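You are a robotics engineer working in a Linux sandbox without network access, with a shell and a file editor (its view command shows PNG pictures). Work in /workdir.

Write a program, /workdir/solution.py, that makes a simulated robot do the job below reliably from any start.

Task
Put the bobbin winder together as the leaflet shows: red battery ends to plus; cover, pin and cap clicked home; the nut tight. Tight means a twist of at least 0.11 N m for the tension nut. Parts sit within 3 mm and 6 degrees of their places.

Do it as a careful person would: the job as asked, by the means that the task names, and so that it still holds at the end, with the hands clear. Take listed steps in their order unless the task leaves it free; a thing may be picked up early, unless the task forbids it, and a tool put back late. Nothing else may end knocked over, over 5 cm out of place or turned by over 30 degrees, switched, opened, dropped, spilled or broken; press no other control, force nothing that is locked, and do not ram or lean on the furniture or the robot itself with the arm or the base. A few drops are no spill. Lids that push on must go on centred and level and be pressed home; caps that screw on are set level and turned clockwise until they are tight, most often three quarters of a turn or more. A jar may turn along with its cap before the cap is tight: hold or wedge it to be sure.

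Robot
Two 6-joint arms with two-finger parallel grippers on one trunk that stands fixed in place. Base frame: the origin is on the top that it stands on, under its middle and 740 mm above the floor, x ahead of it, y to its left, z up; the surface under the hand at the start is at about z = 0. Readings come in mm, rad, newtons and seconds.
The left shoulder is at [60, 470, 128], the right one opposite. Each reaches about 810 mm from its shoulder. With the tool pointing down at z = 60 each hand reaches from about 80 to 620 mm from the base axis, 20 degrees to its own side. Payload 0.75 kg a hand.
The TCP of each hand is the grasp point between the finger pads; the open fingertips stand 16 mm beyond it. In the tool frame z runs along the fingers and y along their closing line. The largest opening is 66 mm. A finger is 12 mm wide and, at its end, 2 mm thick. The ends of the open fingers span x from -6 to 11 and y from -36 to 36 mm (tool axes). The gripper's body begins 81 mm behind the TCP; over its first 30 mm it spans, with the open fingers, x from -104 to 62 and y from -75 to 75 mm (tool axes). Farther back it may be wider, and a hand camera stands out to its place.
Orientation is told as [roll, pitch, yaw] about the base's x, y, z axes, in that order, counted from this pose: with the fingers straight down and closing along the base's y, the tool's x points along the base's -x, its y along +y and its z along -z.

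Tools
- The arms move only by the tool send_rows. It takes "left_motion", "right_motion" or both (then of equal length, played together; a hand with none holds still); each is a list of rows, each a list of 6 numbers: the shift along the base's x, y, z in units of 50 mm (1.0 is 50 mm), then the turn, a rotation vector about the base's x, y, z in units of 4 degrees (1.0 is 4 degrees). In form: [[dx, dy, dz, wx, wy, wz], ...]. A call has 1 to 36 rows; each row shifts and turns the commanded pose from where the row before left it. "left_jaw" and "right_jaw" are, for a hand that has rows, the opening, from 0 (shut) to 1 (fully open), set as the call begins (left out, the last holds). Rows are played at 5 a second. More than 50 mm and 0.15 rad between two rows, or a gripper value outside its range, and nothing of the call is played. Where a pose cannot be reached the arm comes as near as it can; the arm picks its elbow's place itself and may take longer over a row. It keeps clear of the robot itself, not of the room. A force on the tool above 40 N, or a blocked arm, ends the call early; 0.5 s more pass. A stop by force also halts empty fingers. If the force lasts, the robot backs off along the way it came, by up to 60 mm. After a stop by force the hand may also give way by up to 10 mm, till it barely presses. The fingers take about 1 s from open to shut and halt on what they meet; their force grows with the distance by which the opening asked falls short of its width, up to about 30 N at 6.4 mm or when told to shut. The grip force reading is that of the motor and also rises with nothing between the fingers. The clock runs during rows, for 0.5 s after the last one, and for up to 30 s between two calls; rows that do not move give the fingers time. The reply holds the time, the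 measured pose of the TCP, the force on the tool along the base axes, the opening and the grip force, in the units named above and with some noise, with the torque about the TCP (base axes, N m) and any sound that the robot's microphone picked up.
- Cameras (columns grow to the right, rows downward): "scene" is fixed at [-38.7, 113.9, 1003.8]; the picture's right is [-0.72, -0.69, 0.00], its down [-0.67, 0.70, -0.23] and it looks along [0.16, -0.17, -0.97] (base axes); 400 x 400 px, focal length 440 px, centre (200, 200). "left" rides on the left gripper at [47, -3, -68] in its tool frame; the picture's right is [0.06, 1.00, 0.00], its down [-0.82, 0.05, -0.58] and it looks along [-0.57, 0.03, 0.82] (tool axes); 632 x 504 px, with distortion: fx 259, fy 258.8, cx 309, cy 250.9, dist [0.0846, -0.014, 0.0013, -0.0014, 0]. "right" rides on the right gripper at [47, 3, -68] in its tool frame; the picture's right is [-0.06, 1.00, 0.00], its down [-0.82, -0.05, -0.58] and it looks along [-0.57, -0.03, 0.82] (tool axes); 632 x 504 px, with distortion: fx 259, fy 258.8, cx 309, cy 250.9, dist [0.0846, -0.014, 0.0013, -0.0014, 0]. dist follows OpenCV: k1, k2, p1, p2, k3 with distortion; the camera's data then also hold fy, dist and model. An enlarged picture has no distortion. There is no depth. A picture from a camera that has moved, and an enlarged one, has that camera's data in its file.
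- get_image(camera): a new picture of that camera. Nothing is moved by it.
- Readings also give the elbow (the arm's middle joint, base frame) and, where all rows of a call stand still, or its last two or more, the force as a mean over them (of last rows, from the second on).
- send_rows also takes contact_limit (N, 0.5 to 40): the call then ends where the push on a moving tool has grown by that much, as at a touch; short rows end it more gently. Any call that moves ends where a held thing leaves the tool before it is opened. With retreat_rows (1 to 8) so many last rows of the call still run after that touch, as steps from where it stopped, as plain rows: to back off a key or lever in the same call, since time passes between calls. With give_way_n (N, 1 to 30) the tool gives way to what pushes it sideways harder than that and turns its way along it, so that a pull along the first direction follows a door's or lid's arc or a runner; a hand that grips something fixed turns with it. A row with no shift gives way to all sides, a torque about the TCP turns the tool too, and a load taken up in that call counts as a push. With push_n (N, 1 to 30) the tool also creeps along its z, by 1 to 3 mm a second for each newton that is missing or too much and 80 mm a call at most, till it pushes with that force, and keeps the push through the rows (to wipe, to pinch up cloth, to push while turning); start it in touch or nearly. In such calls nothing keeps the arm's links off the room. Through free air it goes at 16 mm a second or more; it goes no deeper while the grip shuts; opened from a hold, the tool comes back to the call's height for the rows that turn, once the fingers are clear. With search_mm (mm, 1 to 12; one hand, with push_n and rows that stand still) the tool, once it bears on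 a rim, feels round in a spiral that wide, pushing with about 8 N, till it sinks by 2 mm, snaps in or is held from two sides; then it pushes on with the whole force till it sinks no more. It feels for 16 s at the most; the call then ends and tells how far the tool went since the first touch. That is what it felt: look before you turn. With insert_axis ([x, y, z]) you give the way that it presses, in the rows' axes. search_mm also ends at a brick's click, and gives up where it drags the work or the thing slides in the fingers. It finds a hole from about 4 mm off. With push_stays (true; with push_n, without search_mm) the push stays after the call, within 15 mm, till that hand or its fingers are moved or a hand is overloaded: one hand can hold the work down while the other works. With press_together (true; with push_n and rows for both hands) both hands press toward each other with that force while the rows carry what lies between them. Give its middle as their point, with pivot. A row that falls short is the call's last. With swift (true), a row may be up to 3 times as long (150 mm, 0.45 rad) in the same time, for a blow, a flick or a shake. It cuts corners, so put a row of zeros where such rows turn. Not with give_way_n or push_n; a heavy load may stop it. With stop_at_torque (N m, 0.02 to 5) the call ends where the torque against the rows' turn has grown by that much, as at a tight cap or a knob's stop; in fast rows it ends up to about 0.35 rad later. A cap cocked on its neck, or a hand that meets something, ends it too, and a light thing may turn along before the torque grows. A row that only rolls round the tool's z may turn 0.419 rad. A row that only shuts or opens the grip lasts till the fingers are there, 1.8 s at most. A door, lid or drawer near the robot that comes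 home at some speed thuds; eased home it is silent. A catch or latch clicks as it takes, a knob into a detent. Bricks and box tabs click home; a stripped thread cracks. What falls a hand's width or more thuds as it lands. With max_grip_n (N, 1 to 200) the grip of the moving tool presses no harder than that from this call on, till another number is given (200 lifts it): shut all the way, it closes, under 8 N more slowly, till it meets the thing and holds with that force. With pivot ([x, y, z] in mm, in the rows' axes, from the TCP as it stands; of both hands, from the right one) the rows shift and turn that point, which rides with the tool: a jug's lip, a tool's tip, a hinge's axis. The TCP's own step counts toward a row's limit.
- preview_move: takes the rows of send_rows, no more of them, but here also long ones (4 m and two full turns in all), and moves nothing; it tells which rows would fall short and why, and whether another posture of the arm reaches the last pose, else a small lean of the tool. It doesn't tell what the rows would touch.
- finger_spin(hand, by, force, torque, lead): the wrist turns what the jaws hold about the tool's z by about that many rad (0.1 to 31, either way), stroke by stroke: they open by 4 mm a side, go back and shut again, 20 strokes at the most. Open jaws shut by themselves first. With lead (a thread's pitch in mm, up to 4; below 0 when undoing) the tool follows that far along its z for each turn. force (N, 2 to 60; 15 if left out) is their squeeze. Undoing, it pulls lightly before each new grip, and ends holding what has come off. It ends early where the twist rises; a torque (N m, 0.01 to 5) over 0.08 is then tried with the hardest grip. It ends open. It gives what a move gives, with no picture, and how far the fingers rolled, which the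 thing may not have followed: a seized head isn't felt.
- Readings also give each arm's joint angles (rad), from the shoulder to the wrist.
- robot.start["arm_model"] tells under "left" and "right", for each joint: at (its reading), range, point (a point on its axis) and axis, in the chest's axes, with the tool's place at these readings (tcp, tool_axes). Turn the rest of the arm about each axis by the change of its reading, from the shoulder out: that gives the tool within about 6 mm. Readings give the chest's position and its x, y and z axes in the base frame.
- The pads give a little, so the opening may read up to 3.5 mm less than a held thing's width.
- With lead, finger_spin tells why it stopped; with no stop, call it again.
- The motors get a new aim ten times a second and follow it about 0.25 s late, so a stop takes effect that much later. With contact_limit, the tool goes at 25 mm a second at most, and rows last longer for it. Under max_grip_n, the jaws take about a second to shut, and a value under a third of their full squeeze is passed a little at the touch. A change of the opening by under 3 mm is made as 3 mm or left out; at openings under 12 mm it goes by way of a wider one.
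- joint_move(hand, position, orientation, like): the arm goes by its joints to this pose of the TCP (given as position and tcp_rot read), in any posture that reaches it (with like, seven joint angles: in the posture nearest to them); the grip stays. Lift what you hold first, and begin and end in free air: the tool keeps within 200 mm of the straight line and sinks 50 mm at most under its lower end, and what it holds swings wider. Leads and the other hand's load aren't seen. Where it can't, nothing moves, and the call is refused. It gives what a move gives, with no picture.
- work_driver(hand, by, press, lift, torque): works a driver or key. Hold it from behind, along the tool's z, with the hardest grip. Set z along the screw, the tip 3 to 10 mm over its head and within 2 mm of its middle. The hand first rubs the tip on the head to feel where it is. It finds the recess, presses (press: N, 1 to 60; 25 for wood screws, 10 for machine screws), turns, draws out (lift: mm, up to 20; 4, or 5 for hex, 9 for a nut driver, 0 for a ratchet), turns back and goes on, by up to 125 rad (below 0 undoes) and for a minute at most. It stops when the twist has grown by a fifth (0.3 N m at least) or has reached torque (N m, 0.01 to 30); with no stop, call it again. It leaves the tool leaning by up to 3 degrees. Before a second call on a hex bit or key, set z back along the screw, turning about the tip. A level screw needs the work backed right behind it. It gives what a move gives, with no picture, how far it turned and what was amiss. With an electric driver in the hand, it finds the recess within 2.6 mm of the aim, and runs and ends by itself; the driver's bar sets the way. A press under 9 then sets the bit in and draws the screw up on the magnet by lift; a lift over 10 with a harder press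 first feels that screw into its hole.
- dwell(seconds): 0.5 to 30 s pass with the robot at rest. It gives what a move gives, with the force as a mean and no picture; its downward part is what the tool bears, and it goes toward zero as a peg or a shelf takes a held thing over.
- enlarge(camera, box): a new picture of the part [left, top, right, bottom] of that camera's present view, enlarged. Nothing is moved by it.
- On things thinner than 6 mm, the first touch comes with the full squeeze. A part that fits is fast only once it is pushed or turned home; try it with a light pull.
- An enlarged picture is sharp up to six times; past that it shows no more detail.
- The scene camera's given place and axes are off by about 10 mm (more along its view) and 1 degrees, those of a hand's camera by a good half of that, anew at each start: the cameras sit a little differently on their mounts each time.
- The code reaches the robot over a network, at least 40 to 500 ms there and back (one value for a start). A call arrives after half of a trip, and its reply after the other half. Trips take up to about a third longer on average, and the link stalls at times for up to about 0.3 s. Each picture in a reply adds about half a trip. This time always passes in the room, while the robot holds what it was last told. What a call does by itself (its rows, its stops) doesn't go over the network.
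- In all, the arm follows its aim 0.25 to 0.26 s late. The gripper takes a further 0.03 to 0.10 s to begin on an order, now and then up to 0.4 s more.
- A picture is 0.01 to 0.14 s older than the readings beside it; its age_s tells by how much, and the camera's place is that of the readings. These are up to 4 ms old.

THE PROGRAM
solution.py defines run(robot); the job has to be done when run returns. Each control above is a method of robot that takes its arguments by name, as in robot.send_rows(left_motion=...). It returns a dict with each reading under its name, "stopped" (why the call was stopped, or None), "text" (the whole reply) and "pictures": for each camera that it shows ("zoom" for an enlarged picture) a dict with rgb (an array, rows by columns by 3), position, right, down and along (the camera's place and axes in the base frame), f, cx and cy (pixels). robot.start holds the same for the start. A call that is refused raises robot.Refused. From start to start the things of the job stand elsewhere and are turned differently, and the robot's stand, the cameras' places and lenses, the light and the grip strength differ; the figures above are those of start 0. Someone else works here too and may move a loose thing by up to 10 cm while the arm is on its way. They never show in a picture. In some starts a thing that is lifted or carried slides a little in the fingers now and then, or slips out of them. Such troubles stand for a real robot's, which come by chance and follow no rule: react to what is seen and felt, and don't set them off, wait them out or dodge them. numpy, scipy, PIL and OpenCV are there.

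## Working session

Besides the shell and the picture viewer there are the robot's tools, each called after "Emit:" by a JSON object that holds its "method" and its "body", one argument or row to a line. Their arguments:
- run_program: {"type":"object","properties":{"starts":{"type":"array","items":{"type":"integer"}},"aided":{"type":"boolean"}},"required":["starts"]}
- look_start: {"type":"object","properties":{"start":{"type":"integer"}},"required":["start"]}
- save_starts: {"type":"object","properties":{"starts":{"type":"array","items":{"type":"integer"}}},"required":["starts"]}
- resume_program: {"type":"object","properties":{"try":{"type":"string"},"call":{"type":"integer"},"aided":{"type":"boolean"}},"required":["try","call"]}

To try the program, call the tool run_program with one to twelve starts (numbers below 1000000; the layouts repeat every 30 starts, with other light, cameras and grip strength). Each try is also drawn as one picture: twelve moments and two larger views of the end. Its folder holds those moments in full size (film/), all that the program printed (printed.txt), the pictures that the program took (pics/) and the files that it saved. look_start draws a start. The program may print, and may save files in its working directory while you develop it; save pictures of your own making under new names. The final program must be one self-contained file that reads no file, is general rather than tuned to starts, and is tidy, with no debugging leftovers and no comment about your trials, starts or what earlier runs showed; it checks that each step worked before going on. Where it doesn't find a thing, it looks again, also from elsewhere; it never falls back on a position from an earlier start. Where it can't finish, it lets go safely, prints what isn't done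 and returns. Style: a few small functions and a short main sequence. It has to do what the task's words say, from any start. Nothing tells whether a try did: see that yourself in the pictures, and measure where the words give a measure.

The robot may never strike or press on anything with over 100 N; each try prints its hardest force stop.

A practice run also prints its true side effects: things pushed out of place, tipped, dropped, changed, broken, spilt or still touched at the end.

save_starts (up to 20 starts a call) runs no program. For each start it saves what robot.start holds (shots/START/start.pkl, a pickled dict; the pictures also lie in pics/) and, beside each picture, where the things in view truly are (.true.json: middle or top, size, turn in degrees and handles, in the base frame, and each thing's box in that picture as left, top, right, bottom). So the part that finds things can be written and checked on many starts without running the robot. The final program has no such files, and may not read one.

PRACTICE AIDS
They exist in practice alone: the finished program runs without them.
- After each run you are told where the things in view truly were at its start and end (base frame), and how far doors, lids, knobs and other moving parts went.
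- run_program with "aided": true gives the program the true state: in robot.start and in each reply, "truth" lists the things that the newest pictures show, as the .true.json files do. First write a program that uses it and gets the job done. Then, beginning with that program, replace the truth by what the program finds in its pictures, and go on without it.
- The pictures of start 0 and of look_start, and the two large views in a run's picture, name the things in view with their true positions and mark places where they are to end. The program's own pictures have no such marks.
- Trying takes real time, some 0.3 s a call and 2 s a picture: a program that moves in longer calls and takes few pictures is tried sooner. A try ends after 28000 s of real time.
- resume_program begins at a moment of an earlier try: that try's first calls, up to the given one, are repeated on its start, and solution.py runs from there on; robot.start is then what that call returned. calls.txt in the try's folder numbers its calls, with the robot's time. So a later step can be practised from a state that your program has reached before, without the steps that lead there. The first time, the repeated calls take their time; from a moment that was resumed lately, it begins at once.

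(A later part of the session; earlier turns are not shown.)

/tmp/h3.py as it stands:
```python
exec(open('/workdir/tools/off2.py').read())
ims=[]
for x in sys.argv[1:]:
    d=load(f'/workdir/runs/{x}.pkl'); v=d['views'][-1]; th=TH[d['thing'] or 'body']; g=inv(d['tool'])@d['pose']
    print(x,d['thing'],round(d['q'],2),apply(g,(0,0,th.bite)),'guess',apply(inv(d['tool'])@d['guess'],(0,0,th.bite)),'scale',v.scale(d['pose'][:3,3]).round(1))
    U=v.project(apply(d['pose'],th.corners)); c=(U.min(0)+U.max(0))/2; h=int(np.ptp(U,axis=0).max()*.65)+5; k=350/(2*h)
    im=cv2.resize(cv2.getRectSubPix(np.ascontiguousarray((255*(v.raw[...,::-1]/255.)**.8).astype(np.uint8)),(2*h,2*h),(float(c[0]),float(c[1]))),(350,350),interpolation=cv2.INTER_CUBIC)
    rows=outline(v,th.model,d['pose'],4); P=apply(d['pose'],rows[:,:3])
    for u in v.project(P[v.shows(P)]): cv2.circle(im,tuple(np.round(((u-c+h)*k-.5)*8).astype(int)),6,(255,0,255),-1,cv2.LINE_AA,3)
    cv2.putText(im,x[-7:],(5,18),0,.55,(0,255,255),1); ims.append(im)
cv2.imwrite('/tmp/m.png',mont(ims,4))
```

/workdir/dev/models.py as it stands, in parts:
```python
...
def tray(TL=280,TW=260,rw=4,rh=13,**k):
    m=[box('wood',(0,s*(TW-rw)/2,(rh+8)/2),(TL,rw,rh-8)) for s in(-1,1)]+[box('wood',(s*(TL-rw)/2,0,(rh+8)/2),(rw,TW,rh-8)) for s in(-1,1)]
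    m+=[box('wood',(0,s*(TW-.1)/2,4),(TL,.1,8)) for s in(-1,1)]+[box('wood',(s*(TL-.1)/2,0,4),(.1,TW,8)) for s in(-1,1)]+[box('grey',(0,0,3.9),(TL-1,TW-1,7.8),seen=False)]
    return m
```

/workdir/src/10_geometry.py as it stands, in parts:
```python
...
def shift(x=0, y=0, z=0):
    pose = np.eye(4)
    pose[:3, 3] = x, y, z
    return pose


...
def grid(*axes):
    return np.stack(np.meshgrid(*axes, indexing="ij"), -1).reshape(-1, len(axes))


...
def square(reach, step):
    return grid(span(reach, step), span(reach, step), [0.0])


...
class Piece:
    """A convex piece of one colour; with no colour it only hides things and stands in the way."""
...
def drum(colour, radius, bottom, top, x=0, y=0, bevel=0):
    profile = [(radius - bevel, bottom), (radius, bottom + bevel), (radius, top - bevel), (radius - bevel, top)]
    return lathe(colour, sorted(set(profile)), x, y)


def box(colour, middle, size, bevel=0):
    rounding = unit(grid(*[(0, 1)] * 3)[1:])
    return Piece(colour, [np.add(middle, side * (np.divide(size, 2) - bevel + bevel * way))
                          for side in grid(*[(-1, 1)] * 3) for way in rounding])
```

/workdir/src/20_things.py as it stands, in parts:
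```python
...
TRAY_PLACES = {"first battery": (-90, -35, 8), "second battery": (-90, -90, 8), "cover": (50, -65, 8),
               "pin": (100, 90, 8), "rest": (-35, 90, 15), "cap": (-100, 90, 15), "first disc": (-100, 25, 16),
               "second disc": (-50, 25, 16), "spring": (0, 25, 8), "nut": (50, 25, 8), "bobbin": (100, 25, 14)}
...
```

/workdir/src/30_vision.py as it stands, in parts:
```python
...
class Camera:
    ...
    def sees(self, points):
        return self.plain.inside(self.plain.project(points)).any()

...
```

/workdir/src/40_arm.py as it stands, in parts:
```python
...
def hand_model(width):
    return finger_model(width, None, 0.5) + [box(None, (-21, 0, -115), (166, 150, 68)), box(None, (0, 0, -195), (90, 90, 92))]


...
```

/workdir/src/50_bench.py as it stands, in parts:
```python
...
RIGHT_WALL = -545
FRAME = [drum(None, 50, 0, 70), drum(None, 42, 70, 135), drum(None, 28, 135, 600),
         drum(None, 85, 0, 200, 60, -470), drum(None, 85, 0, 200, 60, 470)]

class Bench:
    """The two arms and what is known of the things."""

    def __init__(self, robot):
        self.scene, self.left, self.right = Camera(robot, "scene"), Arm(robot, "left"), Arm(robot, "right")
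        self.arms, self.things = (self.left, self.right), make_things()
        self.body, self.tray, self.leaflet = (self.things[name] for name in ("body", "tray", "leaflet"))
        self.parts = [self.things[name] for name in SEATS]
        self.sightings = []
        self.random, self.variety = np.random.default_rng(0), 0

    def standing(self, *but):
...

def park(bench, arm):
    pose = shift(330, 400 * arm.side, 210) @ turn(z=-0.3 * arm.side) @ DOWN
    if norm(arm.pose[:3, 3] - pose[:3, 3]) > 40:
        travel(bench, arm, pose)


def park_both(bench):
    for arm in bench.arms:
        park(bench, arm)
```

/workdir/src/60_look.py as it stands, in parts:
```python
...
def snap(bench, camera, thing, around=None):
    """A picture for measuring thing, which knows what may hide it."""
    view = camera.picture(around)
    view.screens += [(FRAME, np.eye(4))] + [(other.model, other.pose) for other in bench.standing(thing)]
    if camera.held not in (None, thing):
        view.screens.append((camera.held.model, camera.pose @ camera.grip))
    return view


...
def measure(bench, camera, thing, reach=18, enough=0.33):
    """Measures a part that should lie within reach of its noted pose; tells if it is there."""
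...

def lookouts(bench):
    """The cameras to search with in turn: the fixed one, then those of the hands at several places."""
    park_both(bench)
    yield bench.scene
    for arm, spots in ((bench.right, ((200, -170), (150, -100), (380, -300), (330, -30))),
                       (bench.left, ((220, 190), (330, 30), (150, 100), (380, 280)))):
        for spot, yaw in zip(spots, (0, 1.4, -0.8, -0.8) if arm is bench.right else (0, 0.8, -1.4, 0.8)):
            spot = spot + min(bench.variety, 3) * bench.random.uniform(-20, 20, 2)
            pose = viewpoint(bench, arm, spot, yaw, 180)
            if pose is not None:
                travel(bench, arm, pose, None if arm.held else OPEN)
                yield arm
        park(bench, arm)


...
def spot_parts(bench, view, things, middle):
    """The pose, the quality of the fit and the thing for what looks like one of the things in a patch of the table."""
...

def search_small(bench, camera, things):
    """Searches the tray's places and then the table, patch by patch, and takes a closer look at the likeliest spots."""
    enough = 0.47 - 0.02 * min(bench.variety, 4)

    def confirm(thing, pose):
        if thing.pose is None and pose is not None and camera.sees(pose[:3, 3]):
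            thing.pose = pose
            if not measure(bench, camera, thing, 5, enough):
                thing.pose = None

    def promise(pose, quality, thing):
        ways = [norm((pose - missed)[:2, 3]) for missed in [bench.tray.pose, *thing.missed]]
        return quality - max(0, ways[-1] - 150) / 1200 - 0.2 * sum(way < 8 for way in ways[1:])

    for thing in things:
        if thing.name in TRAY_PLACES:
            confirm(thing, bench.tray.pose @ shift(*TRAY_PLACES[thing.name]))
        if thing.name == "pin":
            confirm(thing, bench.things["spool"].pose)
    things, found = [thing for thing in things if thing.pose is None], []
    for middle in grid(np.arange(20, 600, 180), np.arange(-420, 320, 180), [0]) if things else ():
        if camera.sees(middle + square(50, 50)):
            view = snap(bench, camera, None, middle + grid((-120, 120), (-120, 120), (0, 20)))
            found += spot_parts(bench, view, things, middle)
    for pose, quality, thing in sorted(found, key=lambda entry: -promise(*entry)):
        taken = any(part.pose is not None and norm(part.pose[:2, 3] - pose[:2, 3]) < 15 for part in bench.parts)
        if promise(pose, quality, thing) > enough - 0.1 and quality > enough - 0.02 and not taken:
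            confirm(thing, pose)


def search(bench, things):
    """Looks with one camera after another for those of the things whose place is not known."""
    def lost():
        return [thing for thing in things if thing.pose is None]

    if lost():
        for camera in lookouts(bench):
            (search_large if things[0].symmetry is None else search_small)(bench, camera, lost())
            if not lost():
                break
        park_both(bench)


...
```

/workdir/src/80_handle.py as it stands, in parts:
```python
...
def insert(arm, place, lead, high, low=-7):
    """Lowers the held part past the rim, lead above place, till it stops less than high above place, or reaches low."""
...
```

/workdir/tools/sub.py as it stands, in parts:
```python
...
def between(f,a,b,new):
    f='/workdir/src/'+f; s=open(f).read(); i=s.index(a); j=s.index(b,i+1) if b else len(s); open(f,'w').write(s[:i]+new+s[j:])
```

View /tmp/m2.png

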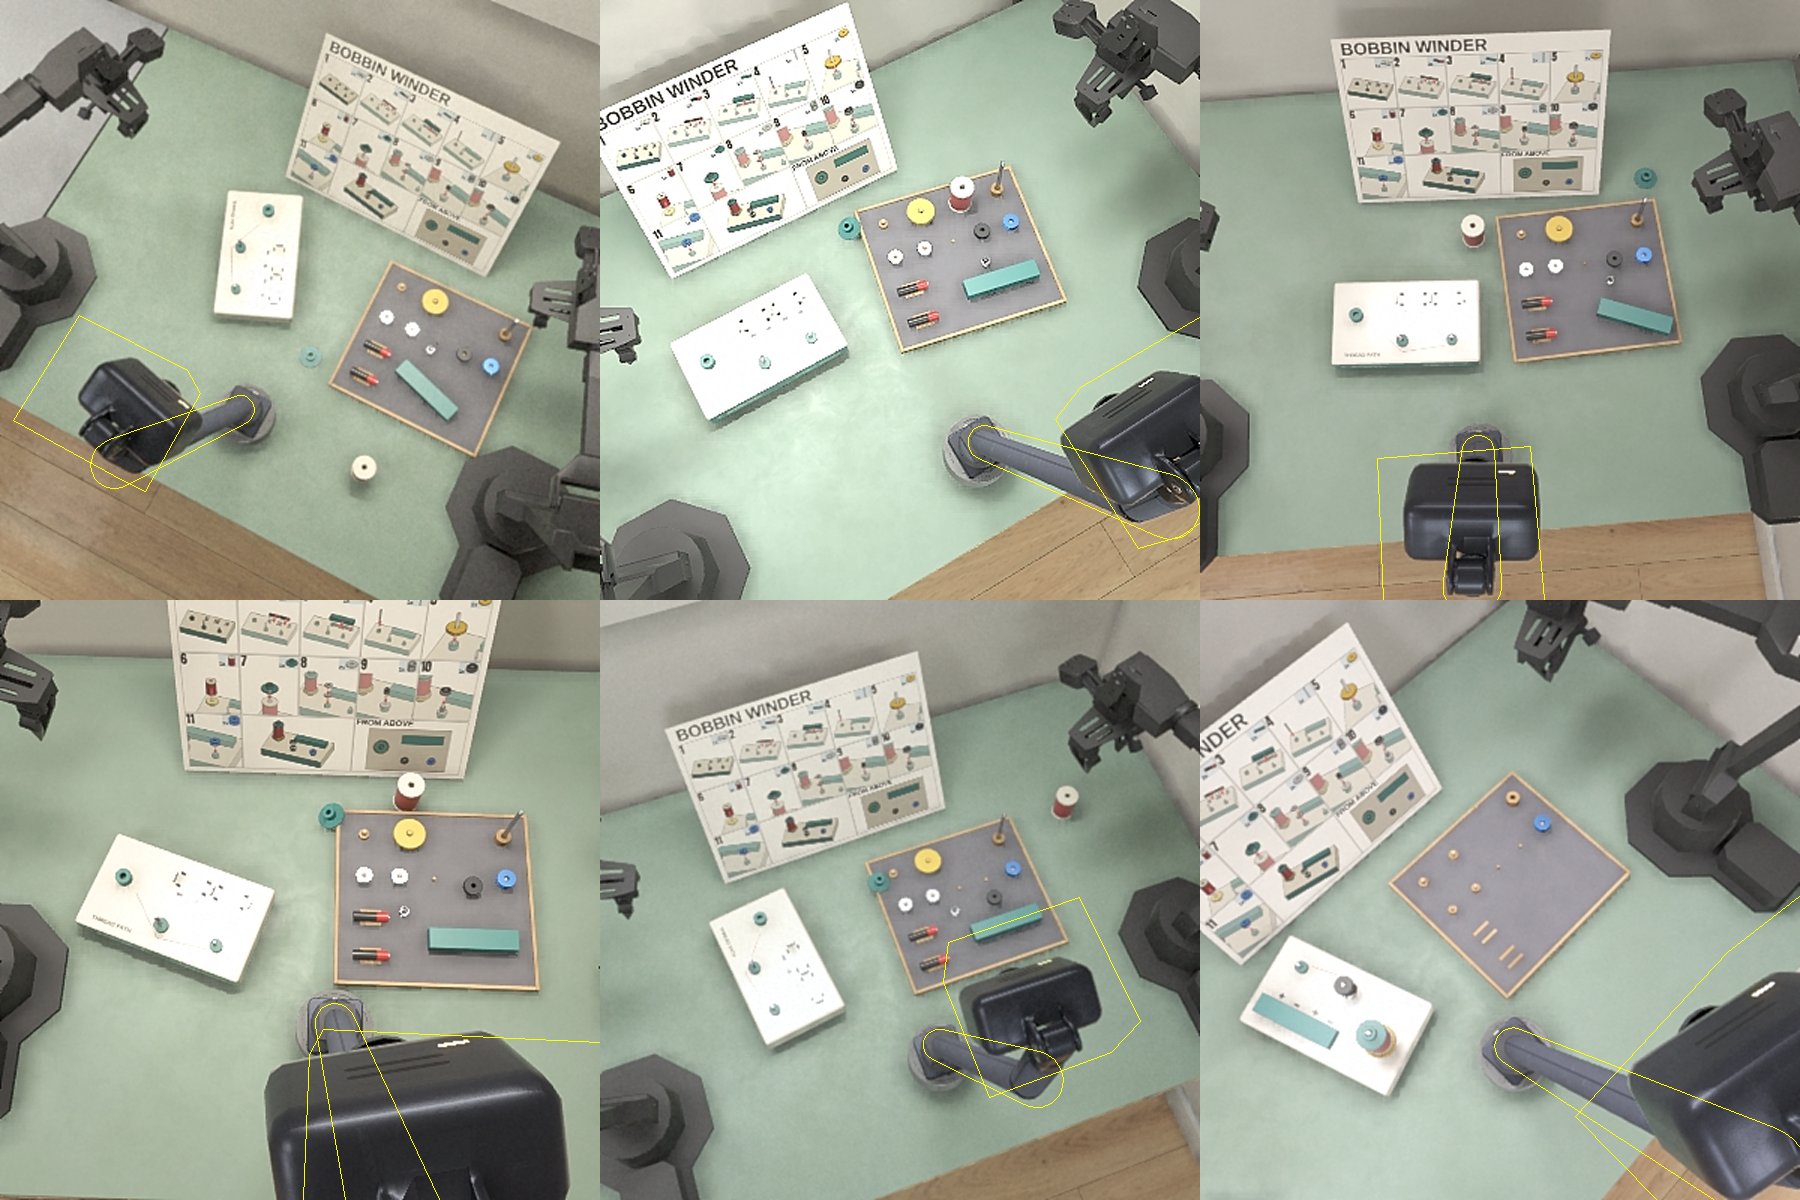

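```bash
cd /workdir; python /tmp/h13.py "[Piece(None,np.vstack([drum(None,26,100,101).corners,drum(None,26,630,631,-172).corners])),box(None,(-122,0,640),(80,106,76))]" | tail -1; python -c "
import cv2; cv2.imwrite('/tmp/m2.png',cv2.resize(cv2.imread('/tmp/m2.png'),None,fx=.6,fy=.6,interpolation=cv2.INTER_AREA))"
```

```text
logo [-89. -33. 670.]
```

View /tmp/m2.png

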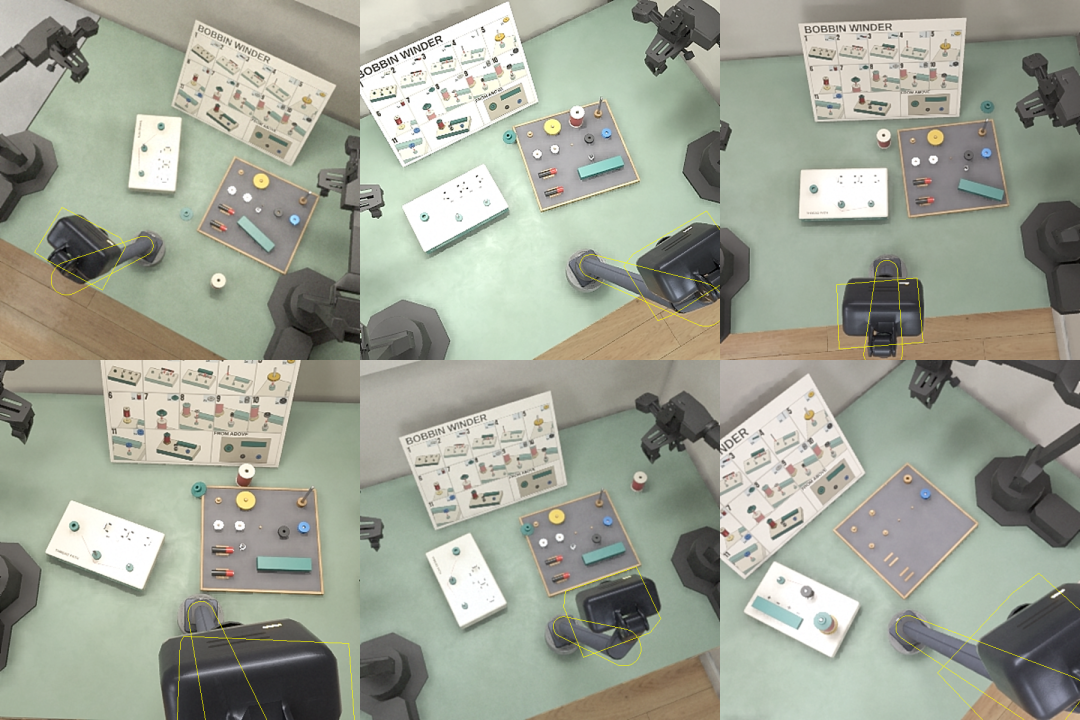

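```bash
cd /workdir; python /tmp/h3.py 029_start42/f053 029_start42/f056 029_start42/f052 029_start42/f057; for s in 43 44; do grep -n -B7 -A8 "SETBACK" runs/029_start$s/log.txt | cut -c1-210; done
```

```text
029_start42/f053 pin 0.29 [ 1.47 -1.13 51.09] guess [ 1.05 -0.53 51.08] scale 3.1
029_start42/f056 pin 0.66 [ 3.3  -1.39 50.35] guess [ 3.64 -1.21 50.37] scale 3.1
029_start42/f052 spool 0.68 [ -0.7   -0.04 106.89] guess [  0.35   0.73 106.93] scale 3.9
029_start42/f057 pin 0.8 [ 1.83 -0.19  3.55] guess [1.18 0.   5.3 ] scale 2.8
59-take fit left second battery 3.8 lean 0 t=233 cpu=68
60-  [037] measure l second battery q=0.94 s=1.0 at (264,39.3,0.1) tilt 0.0 d=(-1.5,3,0.1,0,0,-0.3)
61-    lower l (-0.3,0.7,14.0|1) (0.3,-0.7,1.7|2) (0.1,-0.8,0.5|2)
62-    width 13.1 14 23.8
63--- advance second battery call 149 t=256
64-    width 13.1 14 24.1
65-  [038] measure_held l second battery q=0.89 s=0.8 at (116.7,146.4,89.2) tilt 20.2 d=(1.3,0.1,1.8,0,-2,0.1)
66:SETBACK the left arm cannot go straight there
67-Trying again: the left arm cannot go straight there.
68--- advance second battery call 153 t=269
69-    width 13.1 14 23.8
70-  [039] measure_held l second battery q=0.88 s=0.8 at (119.2,144.5,88.1) tilt 30.0 d=(0.1,0,0.1,0,0,0.2)
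71-  [040] measure_body l  q=0.65 s=0.2 at (187,185.4,0.4) tilt 0.2 d=(-1.5,-0.1,0.8,-0.2,0.1,0.4)
72-    lower l (-0.6,-0.3,15.8|3) (-1.2,0.7,12.8|3) (-0.7,0.6,11.3|3) (-0.3,0.4,9.5|3) (-0.3,1.1,8.4|3) (-0.3,0.4,6.7|2) (-0.2,0.4,4.5|4) (-0.6,0.7,1.4|4) (-0.6,0.4,1.3|13)
73-  [041] measure l second battery q=0.88 s=0.7 at (121,142.6,37.1) tilt 30.0 d=(-0.6,0.7,-0.5,0,0,-0.6)
74-install second battery  t=294 cpu=70 call=175
--
241-    roll 2.89 z=67.9 tq=-0.01 w=25.6 True
242-    roll -2.89 z=67.9 tq=-0.01 w=33.6 True
243-    roll 2.89 z=67.7 tq=0.01 w=25.6 True
244-    roll -2.89 z=67.7 tq=0.04 w=33.6 True
245-    roll 2.88 z=67.5 tq=0.13 w=26.0 True
246-    roll -2.89 z=67.7 tq=-0.03 w=34.0 True
247-    ! l 1030 638 ['stopped in row 2 (left hand): the torque grew by the amount asked; the commanded pose is now the measured one']
248:SETBACK the left arm was stopped
249-    roll -2.76 z=67.8 tq=-0.15 w=25.8 False
250-    roll -2.78 z=68.4 tq=-0.02 w=33.7 True
251-    roll -2.77 z=68.5 tq=0.16 w=25.7 True
252-    roll -2.73 z=68.5 tq=0.17 w=25.7 True
253-    roll -2.69 z=68.5 tq=0.17 w=25.7 True
254-    roll -2.66 z=68.5 tq=0.13 w=25.8 True
255-    roll -2.62 z=68.5 tq=0.18 w=25.8 True
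256-    roll -2.59 z=68.6 tq=0.22 w=25.8 True
96-take fit left cover 10.2 lean 20 t=423 cpu=85
97-  [046] measure l cover q=0.84 s=1.0 at (266.4,61,0.1) tilt 0.0 d=(1.2,0.6,0.1,0,0,-0.3)
98-    lower l (0.5,-0.0,17.1|3) (0.1,1.0,1.9|2) (0.4,0.7,-0.0|3)
99-    width 27.8 28.6 22.2
100--- advance cover call 246 t=446
101-    width 27.8 28.6 22.2
102-  [047] measure_held l cover q=0.91 s=0.9 at (102.9,245.8,92.3) tilt 0.7 d=(-0.4,-0.1,1.4,-0.4,0.1,-0.6)
103:SETBACK the left arm cannot go straight there
104-Trying again: the left arm cannot go straight there.
105--- advance cover call 250 t=458
106:SETBACK the cover cannot be brought there as it is held
107-Trying again: the cover cannot be brought there as it is held.
108--- advance cover call 250 t=458
109-    width 27.8 28.6 22.4
110-  [048] measure_held l cover q=0.75 s=0.9 at (266.9,46.3,38.5) tilt 0.2 d=(0.2,0.1,0,0.1,-0.1,0.1)
111-    lower l (0.6,0.2,10.7|2) (0.5,0.2,3.1|2) (0.3,0.6,1.2|4) (0.3,0.6,1.0|5) (0.3,0.5,0.7|10)
112-set_down left  t=477 cpu=87 call=261
113--- advance cover call 261 t=477
114-  [049] measure_body l  q=0.84 s=0.3 at (146.2,210.1,0.3) tilt 0.3 d=(-0.6,-3.5,0.3,0.2,-0.2,-0.2)
115-    lower l (-0.0,-0.1,37.4|2) (0.3,0.0,5.9|2) (0.3,-0.5,0.8|2)
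116-drag_body left  t=507 cpu=88 call=274
117-search_large scene [('body', [181.0, 209.0, 0.0])] t=512 cpu=92 call=277
118--- advance cover call 277 t=512
119-take fit left cover 5.9 lean 0 t=512 cpu=93
120-  [050] measure l cover q=0.42 s=0.8 at (259.7,22.9,0) tilt 0.0 d=(6.7,25.5,0,0,0,0.5)
121:SETBACK the cover has moved
122-Trying again: the cover has moved.
123--- advance cover call 281 t=532
124-take relay right cover 22.5 lean 21 t=532 cpu=111
125-  [051] measure r cover q=0.42 s=0.9 at (286.9,24,0) tilt 0.0 d=(-27.2,-0.7,0,0,0,0)
126:SETBACK the cover has moved
127-Trying again: the cover has moved.
128--- advance cover call 288 t=577
129-take fit left cover 12.2 lean 10 t=577 cpu=112
130-  [052] measure l cover q=0.65 s=1.0 at (286.4,23.6,0.1) tilt 0.0 d=(0.5,0.4,0.2,0,0,0)
131-    lower l (-0.2,0.2,17.2|3) (-0.2,0.1,1.7|2) (-0.0,-0.0,-0.8|2)
132-    width 27.8 28.6 22.8
133--- advance cover call 301 t=608
134-    width 27.8 28.6 22.8
--
305-    roll 2.89 z=67.0 tq=0.03 w=25.8 True
306-    roll -2.88 z=66.9 tq=-0.00 w=33.8 True
307-    roll 2.89 z=66.8 tq=0.05 w=25.5 True
308-    roll -2.88 z=67.0 tq=0.02 w=33.5 True
309-    roll 2.89 z=66.9 tq=0.04 w=25.8 True
310-    roll -2.88 z=67.2 tq=-0.00 w=33.8 True
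311-    ! l 1490 844 ['stopped in row 4 (left hand): the torque grew by the amount asked; the commanded pose is now the measured one']
312:SETBACK the left arm was stopped
313-    roll -1.72 z=67.2 tq=-0.11 w=25.8 False
314-    roll -1.73 z=67.7 tq=-0.04 w=33.8 True
315-    roll -1.71 z=67.9 tq=0.17 w=25.8 True
316-    roll -1.67 z=67.9 tq=0.17 w=25.8 True
317-    roll -1.64 z=67.9 tq=0.16 w=25.8 True
318-    roll -1.61 z=67.9 tq=0.21 w=25.8 True
319-    roll -1.57 z=67.9 tq=0.18 w=25.8 True
320-    roll -1.54 z=67.9 tq=0.25 w=25.8 True
```

View /tmp/m.png

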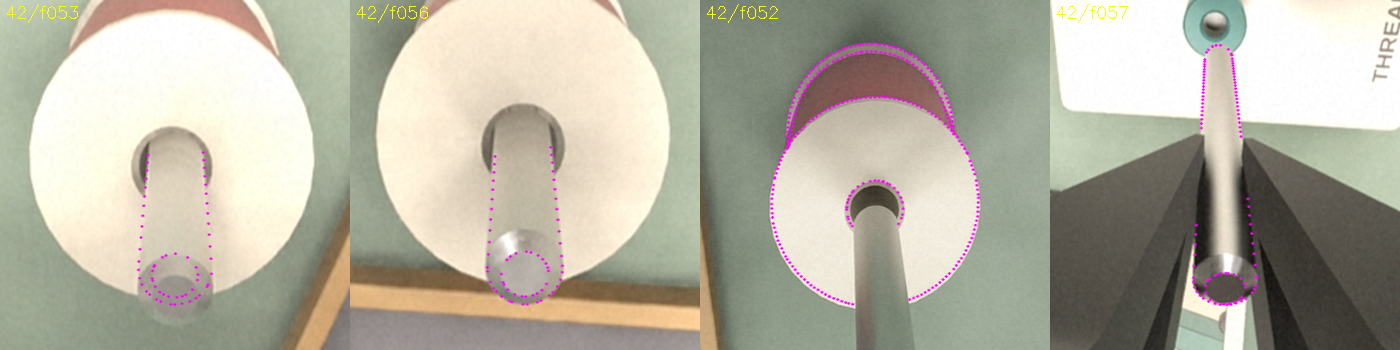

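```bash
cd /workdir; cat > /tmp/e4.py <<'E'
import sys; sys.path.insert(0,'tools'); from sub import *
between('50_bench.py','FRAME = [','\n\n\nclass Bench','''# The robot's trunk with its leaning mast and its head, and the arms' feet.
FRAME = [drum(None, 50, 0, 70), drum(None, 42, 70, 135), box(None, (-120, 0, 642), (84, 106, 76)),
         Piece(None, np.r_[drum(None, 26, 100, 101).corners, drum(None, 26, 630, 631, -172).corners]),
         drum(None, 85, 0, 200, 60, -470), drum(None, 85, 0, 200, 60, 470)]''')
sub('60_look.py','''    if camera.held not in (None, thing):
        view.screens.append((camera.held.model, camera.pose @ camera.grip))
''','''    view.screens += [(hand_model(round(arm.width)), arm.pose) for arm in bench.arms if arm is not camera]
    view.screens += [(arm.held.model, arm.pose @ arm.grip) for arm in bench.arms if arm.held not in (None, thing)]
''')
sub('60_look.py','''def lookouts(bench):
    """The cameras to search with in turn: the fixed one, then those of the hands at several places."""
    park_both(bench)
    yield bench.scene
''','''def lookouts(bench, wary):
    """The cameras to search with in turn: the fixed one first, or last if wary, and the hands' at several places."""
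    park_both(bench)
    if not wary:
        yield bench.scene
''')
sub('60_look.py','''        park(bench, arm)


def search_large''','''        park(bench, arm)
    yield bench.scene


def search_large''')
sub('60_look.py','for camera in lookouts(bench):','for camera in lookouts(bench, any(len(thing.missed) % 3 == 2 for thing in lost())):')
between('60_look.py','def search_small','def search(bench','''def search_small(bench, camera, things):
    """Searches the tray's places and then the table, patch by patch, and takes a closer look at the likeliest spots."""
    def confirm(thing, pose, enough=0.47):
        if thing.pose is None and pose is not None and camera.sees(pose[:3, 3]):
            thing.pose = pose
            if not measure(bench, camera, thing, 5, enough):
                thing.pose = None

    def promise(pose, quality, thing):
        ways = [norm((pose - near)[:2, 3]) for near in [bench.tray.pose, *thing.missed]]
        return quality - max(0, min(ways) - 150) / 1200 - 0.2 * sum(way < 8 for way in ways[1:])

    for thing in things:
        if thing.name in TRAY_PLACES:
            confirm(thing, bench.tray.pose @ shift(*TRAY_PLACES[thing.name]))
        if thing.name == "pin":
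            confirm(thing, bench.things["spool"].pose)
    things, found = [thing for thing in things if thing.pose is None], []
    for middle in grid(np.arange(20, 600, 180), np.arange(-420, 320, 180), [0]) if things else ():
        if camera.sees(middle + square(50, 50)):
            view = snap(bench, camera, None, middle + grid((-120, 120), (-120, 120), (0, 20)))
            found += spot_parts(bench, view, things, middle)
    for pose, quality, thing in sorted(found, key=lambda entry: -promise(*entry)):
        enough = (0.55 if thing.model[0].colour == "metal" else 0.47) - 0.02 * min(bench.variety, 4)
        taken = any(part.pose is not None and norm(part.pose[:2, 3] - pose[:2, 3]) < 15 for part in bench.parts)
        if promise(pose, quality, thing) > enough - 0.1 and quality > enough - 0.04 and not taken:
            confirm(thing, pose, enough)


''')
E
python /tmp/e4.py; tools/build.sh full; grep -h "measure_post" runs/029_start*/log.txt | awk '{print $4,$5,$NF}' | sed 's/d=(//; s/)//' | awk -F'[ ,]' '{printf "%s %s %s,%s | ", $1,$2,$3,$4} NR%8==0 {print ""}'; python tools/stat.py 029 2>&1 | head -12 | cut -c1-180; rm -rf runs/0[01]*/f*.pkl runs/02[0-7]*/[ft]*.pkl; df -h /workdir | tail -1
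```

```text
1706 solution.py
q=0.81 s=1.0 0.1,0.9 | q=0.60 s=1.0 0.4,1.2 | q=0.64 s=1.0 -0.5,1.4 | q=0.79 s=1.0 0.2,-0.3 | q=0.69 s=1.0 0.2,-0.3 | q=0.74 s=1.0 1.6,0.4 | q=0.61 s=1.0 1.3,3.1 | q=0.75 s=1.0 1.3,2.6 | 
q=0.72 s=1.0 -0.1,-0.2 | q=0.58 s=1.0 0.1,-1.1 | q=0.88 s=1.0 0.3,-0.4 | q=0.72 s=1.0 -1.3,-1.3 | q=0.48 s=1.0 0.1,0 | q=0.87 s=1.0 -1,-0.9 | q=0.44 s=1.0 2.7,-3.4 | q=0.72 s=1.0 -1.7,-1.5 | 
q=0.88 s=1.0 0.1,0 | q=0.63 s=1.0 0.1,-0.6 | q=0.87 s=1.0 0,-0.1 | q=0.68 s=1.0 -0.3,-0.5 | q=0.80 s=1.0 0,0 | q=0.65 s=1.0 0.3,-1.4 | q=0.65 s=1.0 0.6,-2.5 | q=0.71 s=1.0 0.7,-2.6 | 
q=0.77 s=1.0 -0.3,-0.3 | q=0.76 s=1.0 -0.3,-0.4 | q=0.74 s=1.0 -0.3,0 | q=0.63 s=1.0 -0.8,-1.6 | q=0.86 s=1.0 -0.1,-0.3 | Traceback (most recent call last):
  File "/workdir/tools/stat.py", line 19, in <module>
    o=np.array(off[k]); print(f'{k:15s} probes',*pr[k],'| held q',*np.sort(q[k])[:4],'med',np.median(q[k]).round(2),'| take q',*np.sort(qt[k])[:3],'| seat q',*np.sort(qs[k])[:3],'|
                                                                                                                                                                                    
    return umr_maximum(a, axis, None, out, keepdims, initial, where)
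ValueError: zero-size array to reduction operation maximum which has no identity
/dev/vda        252G  6.6G   75G   9% /
```

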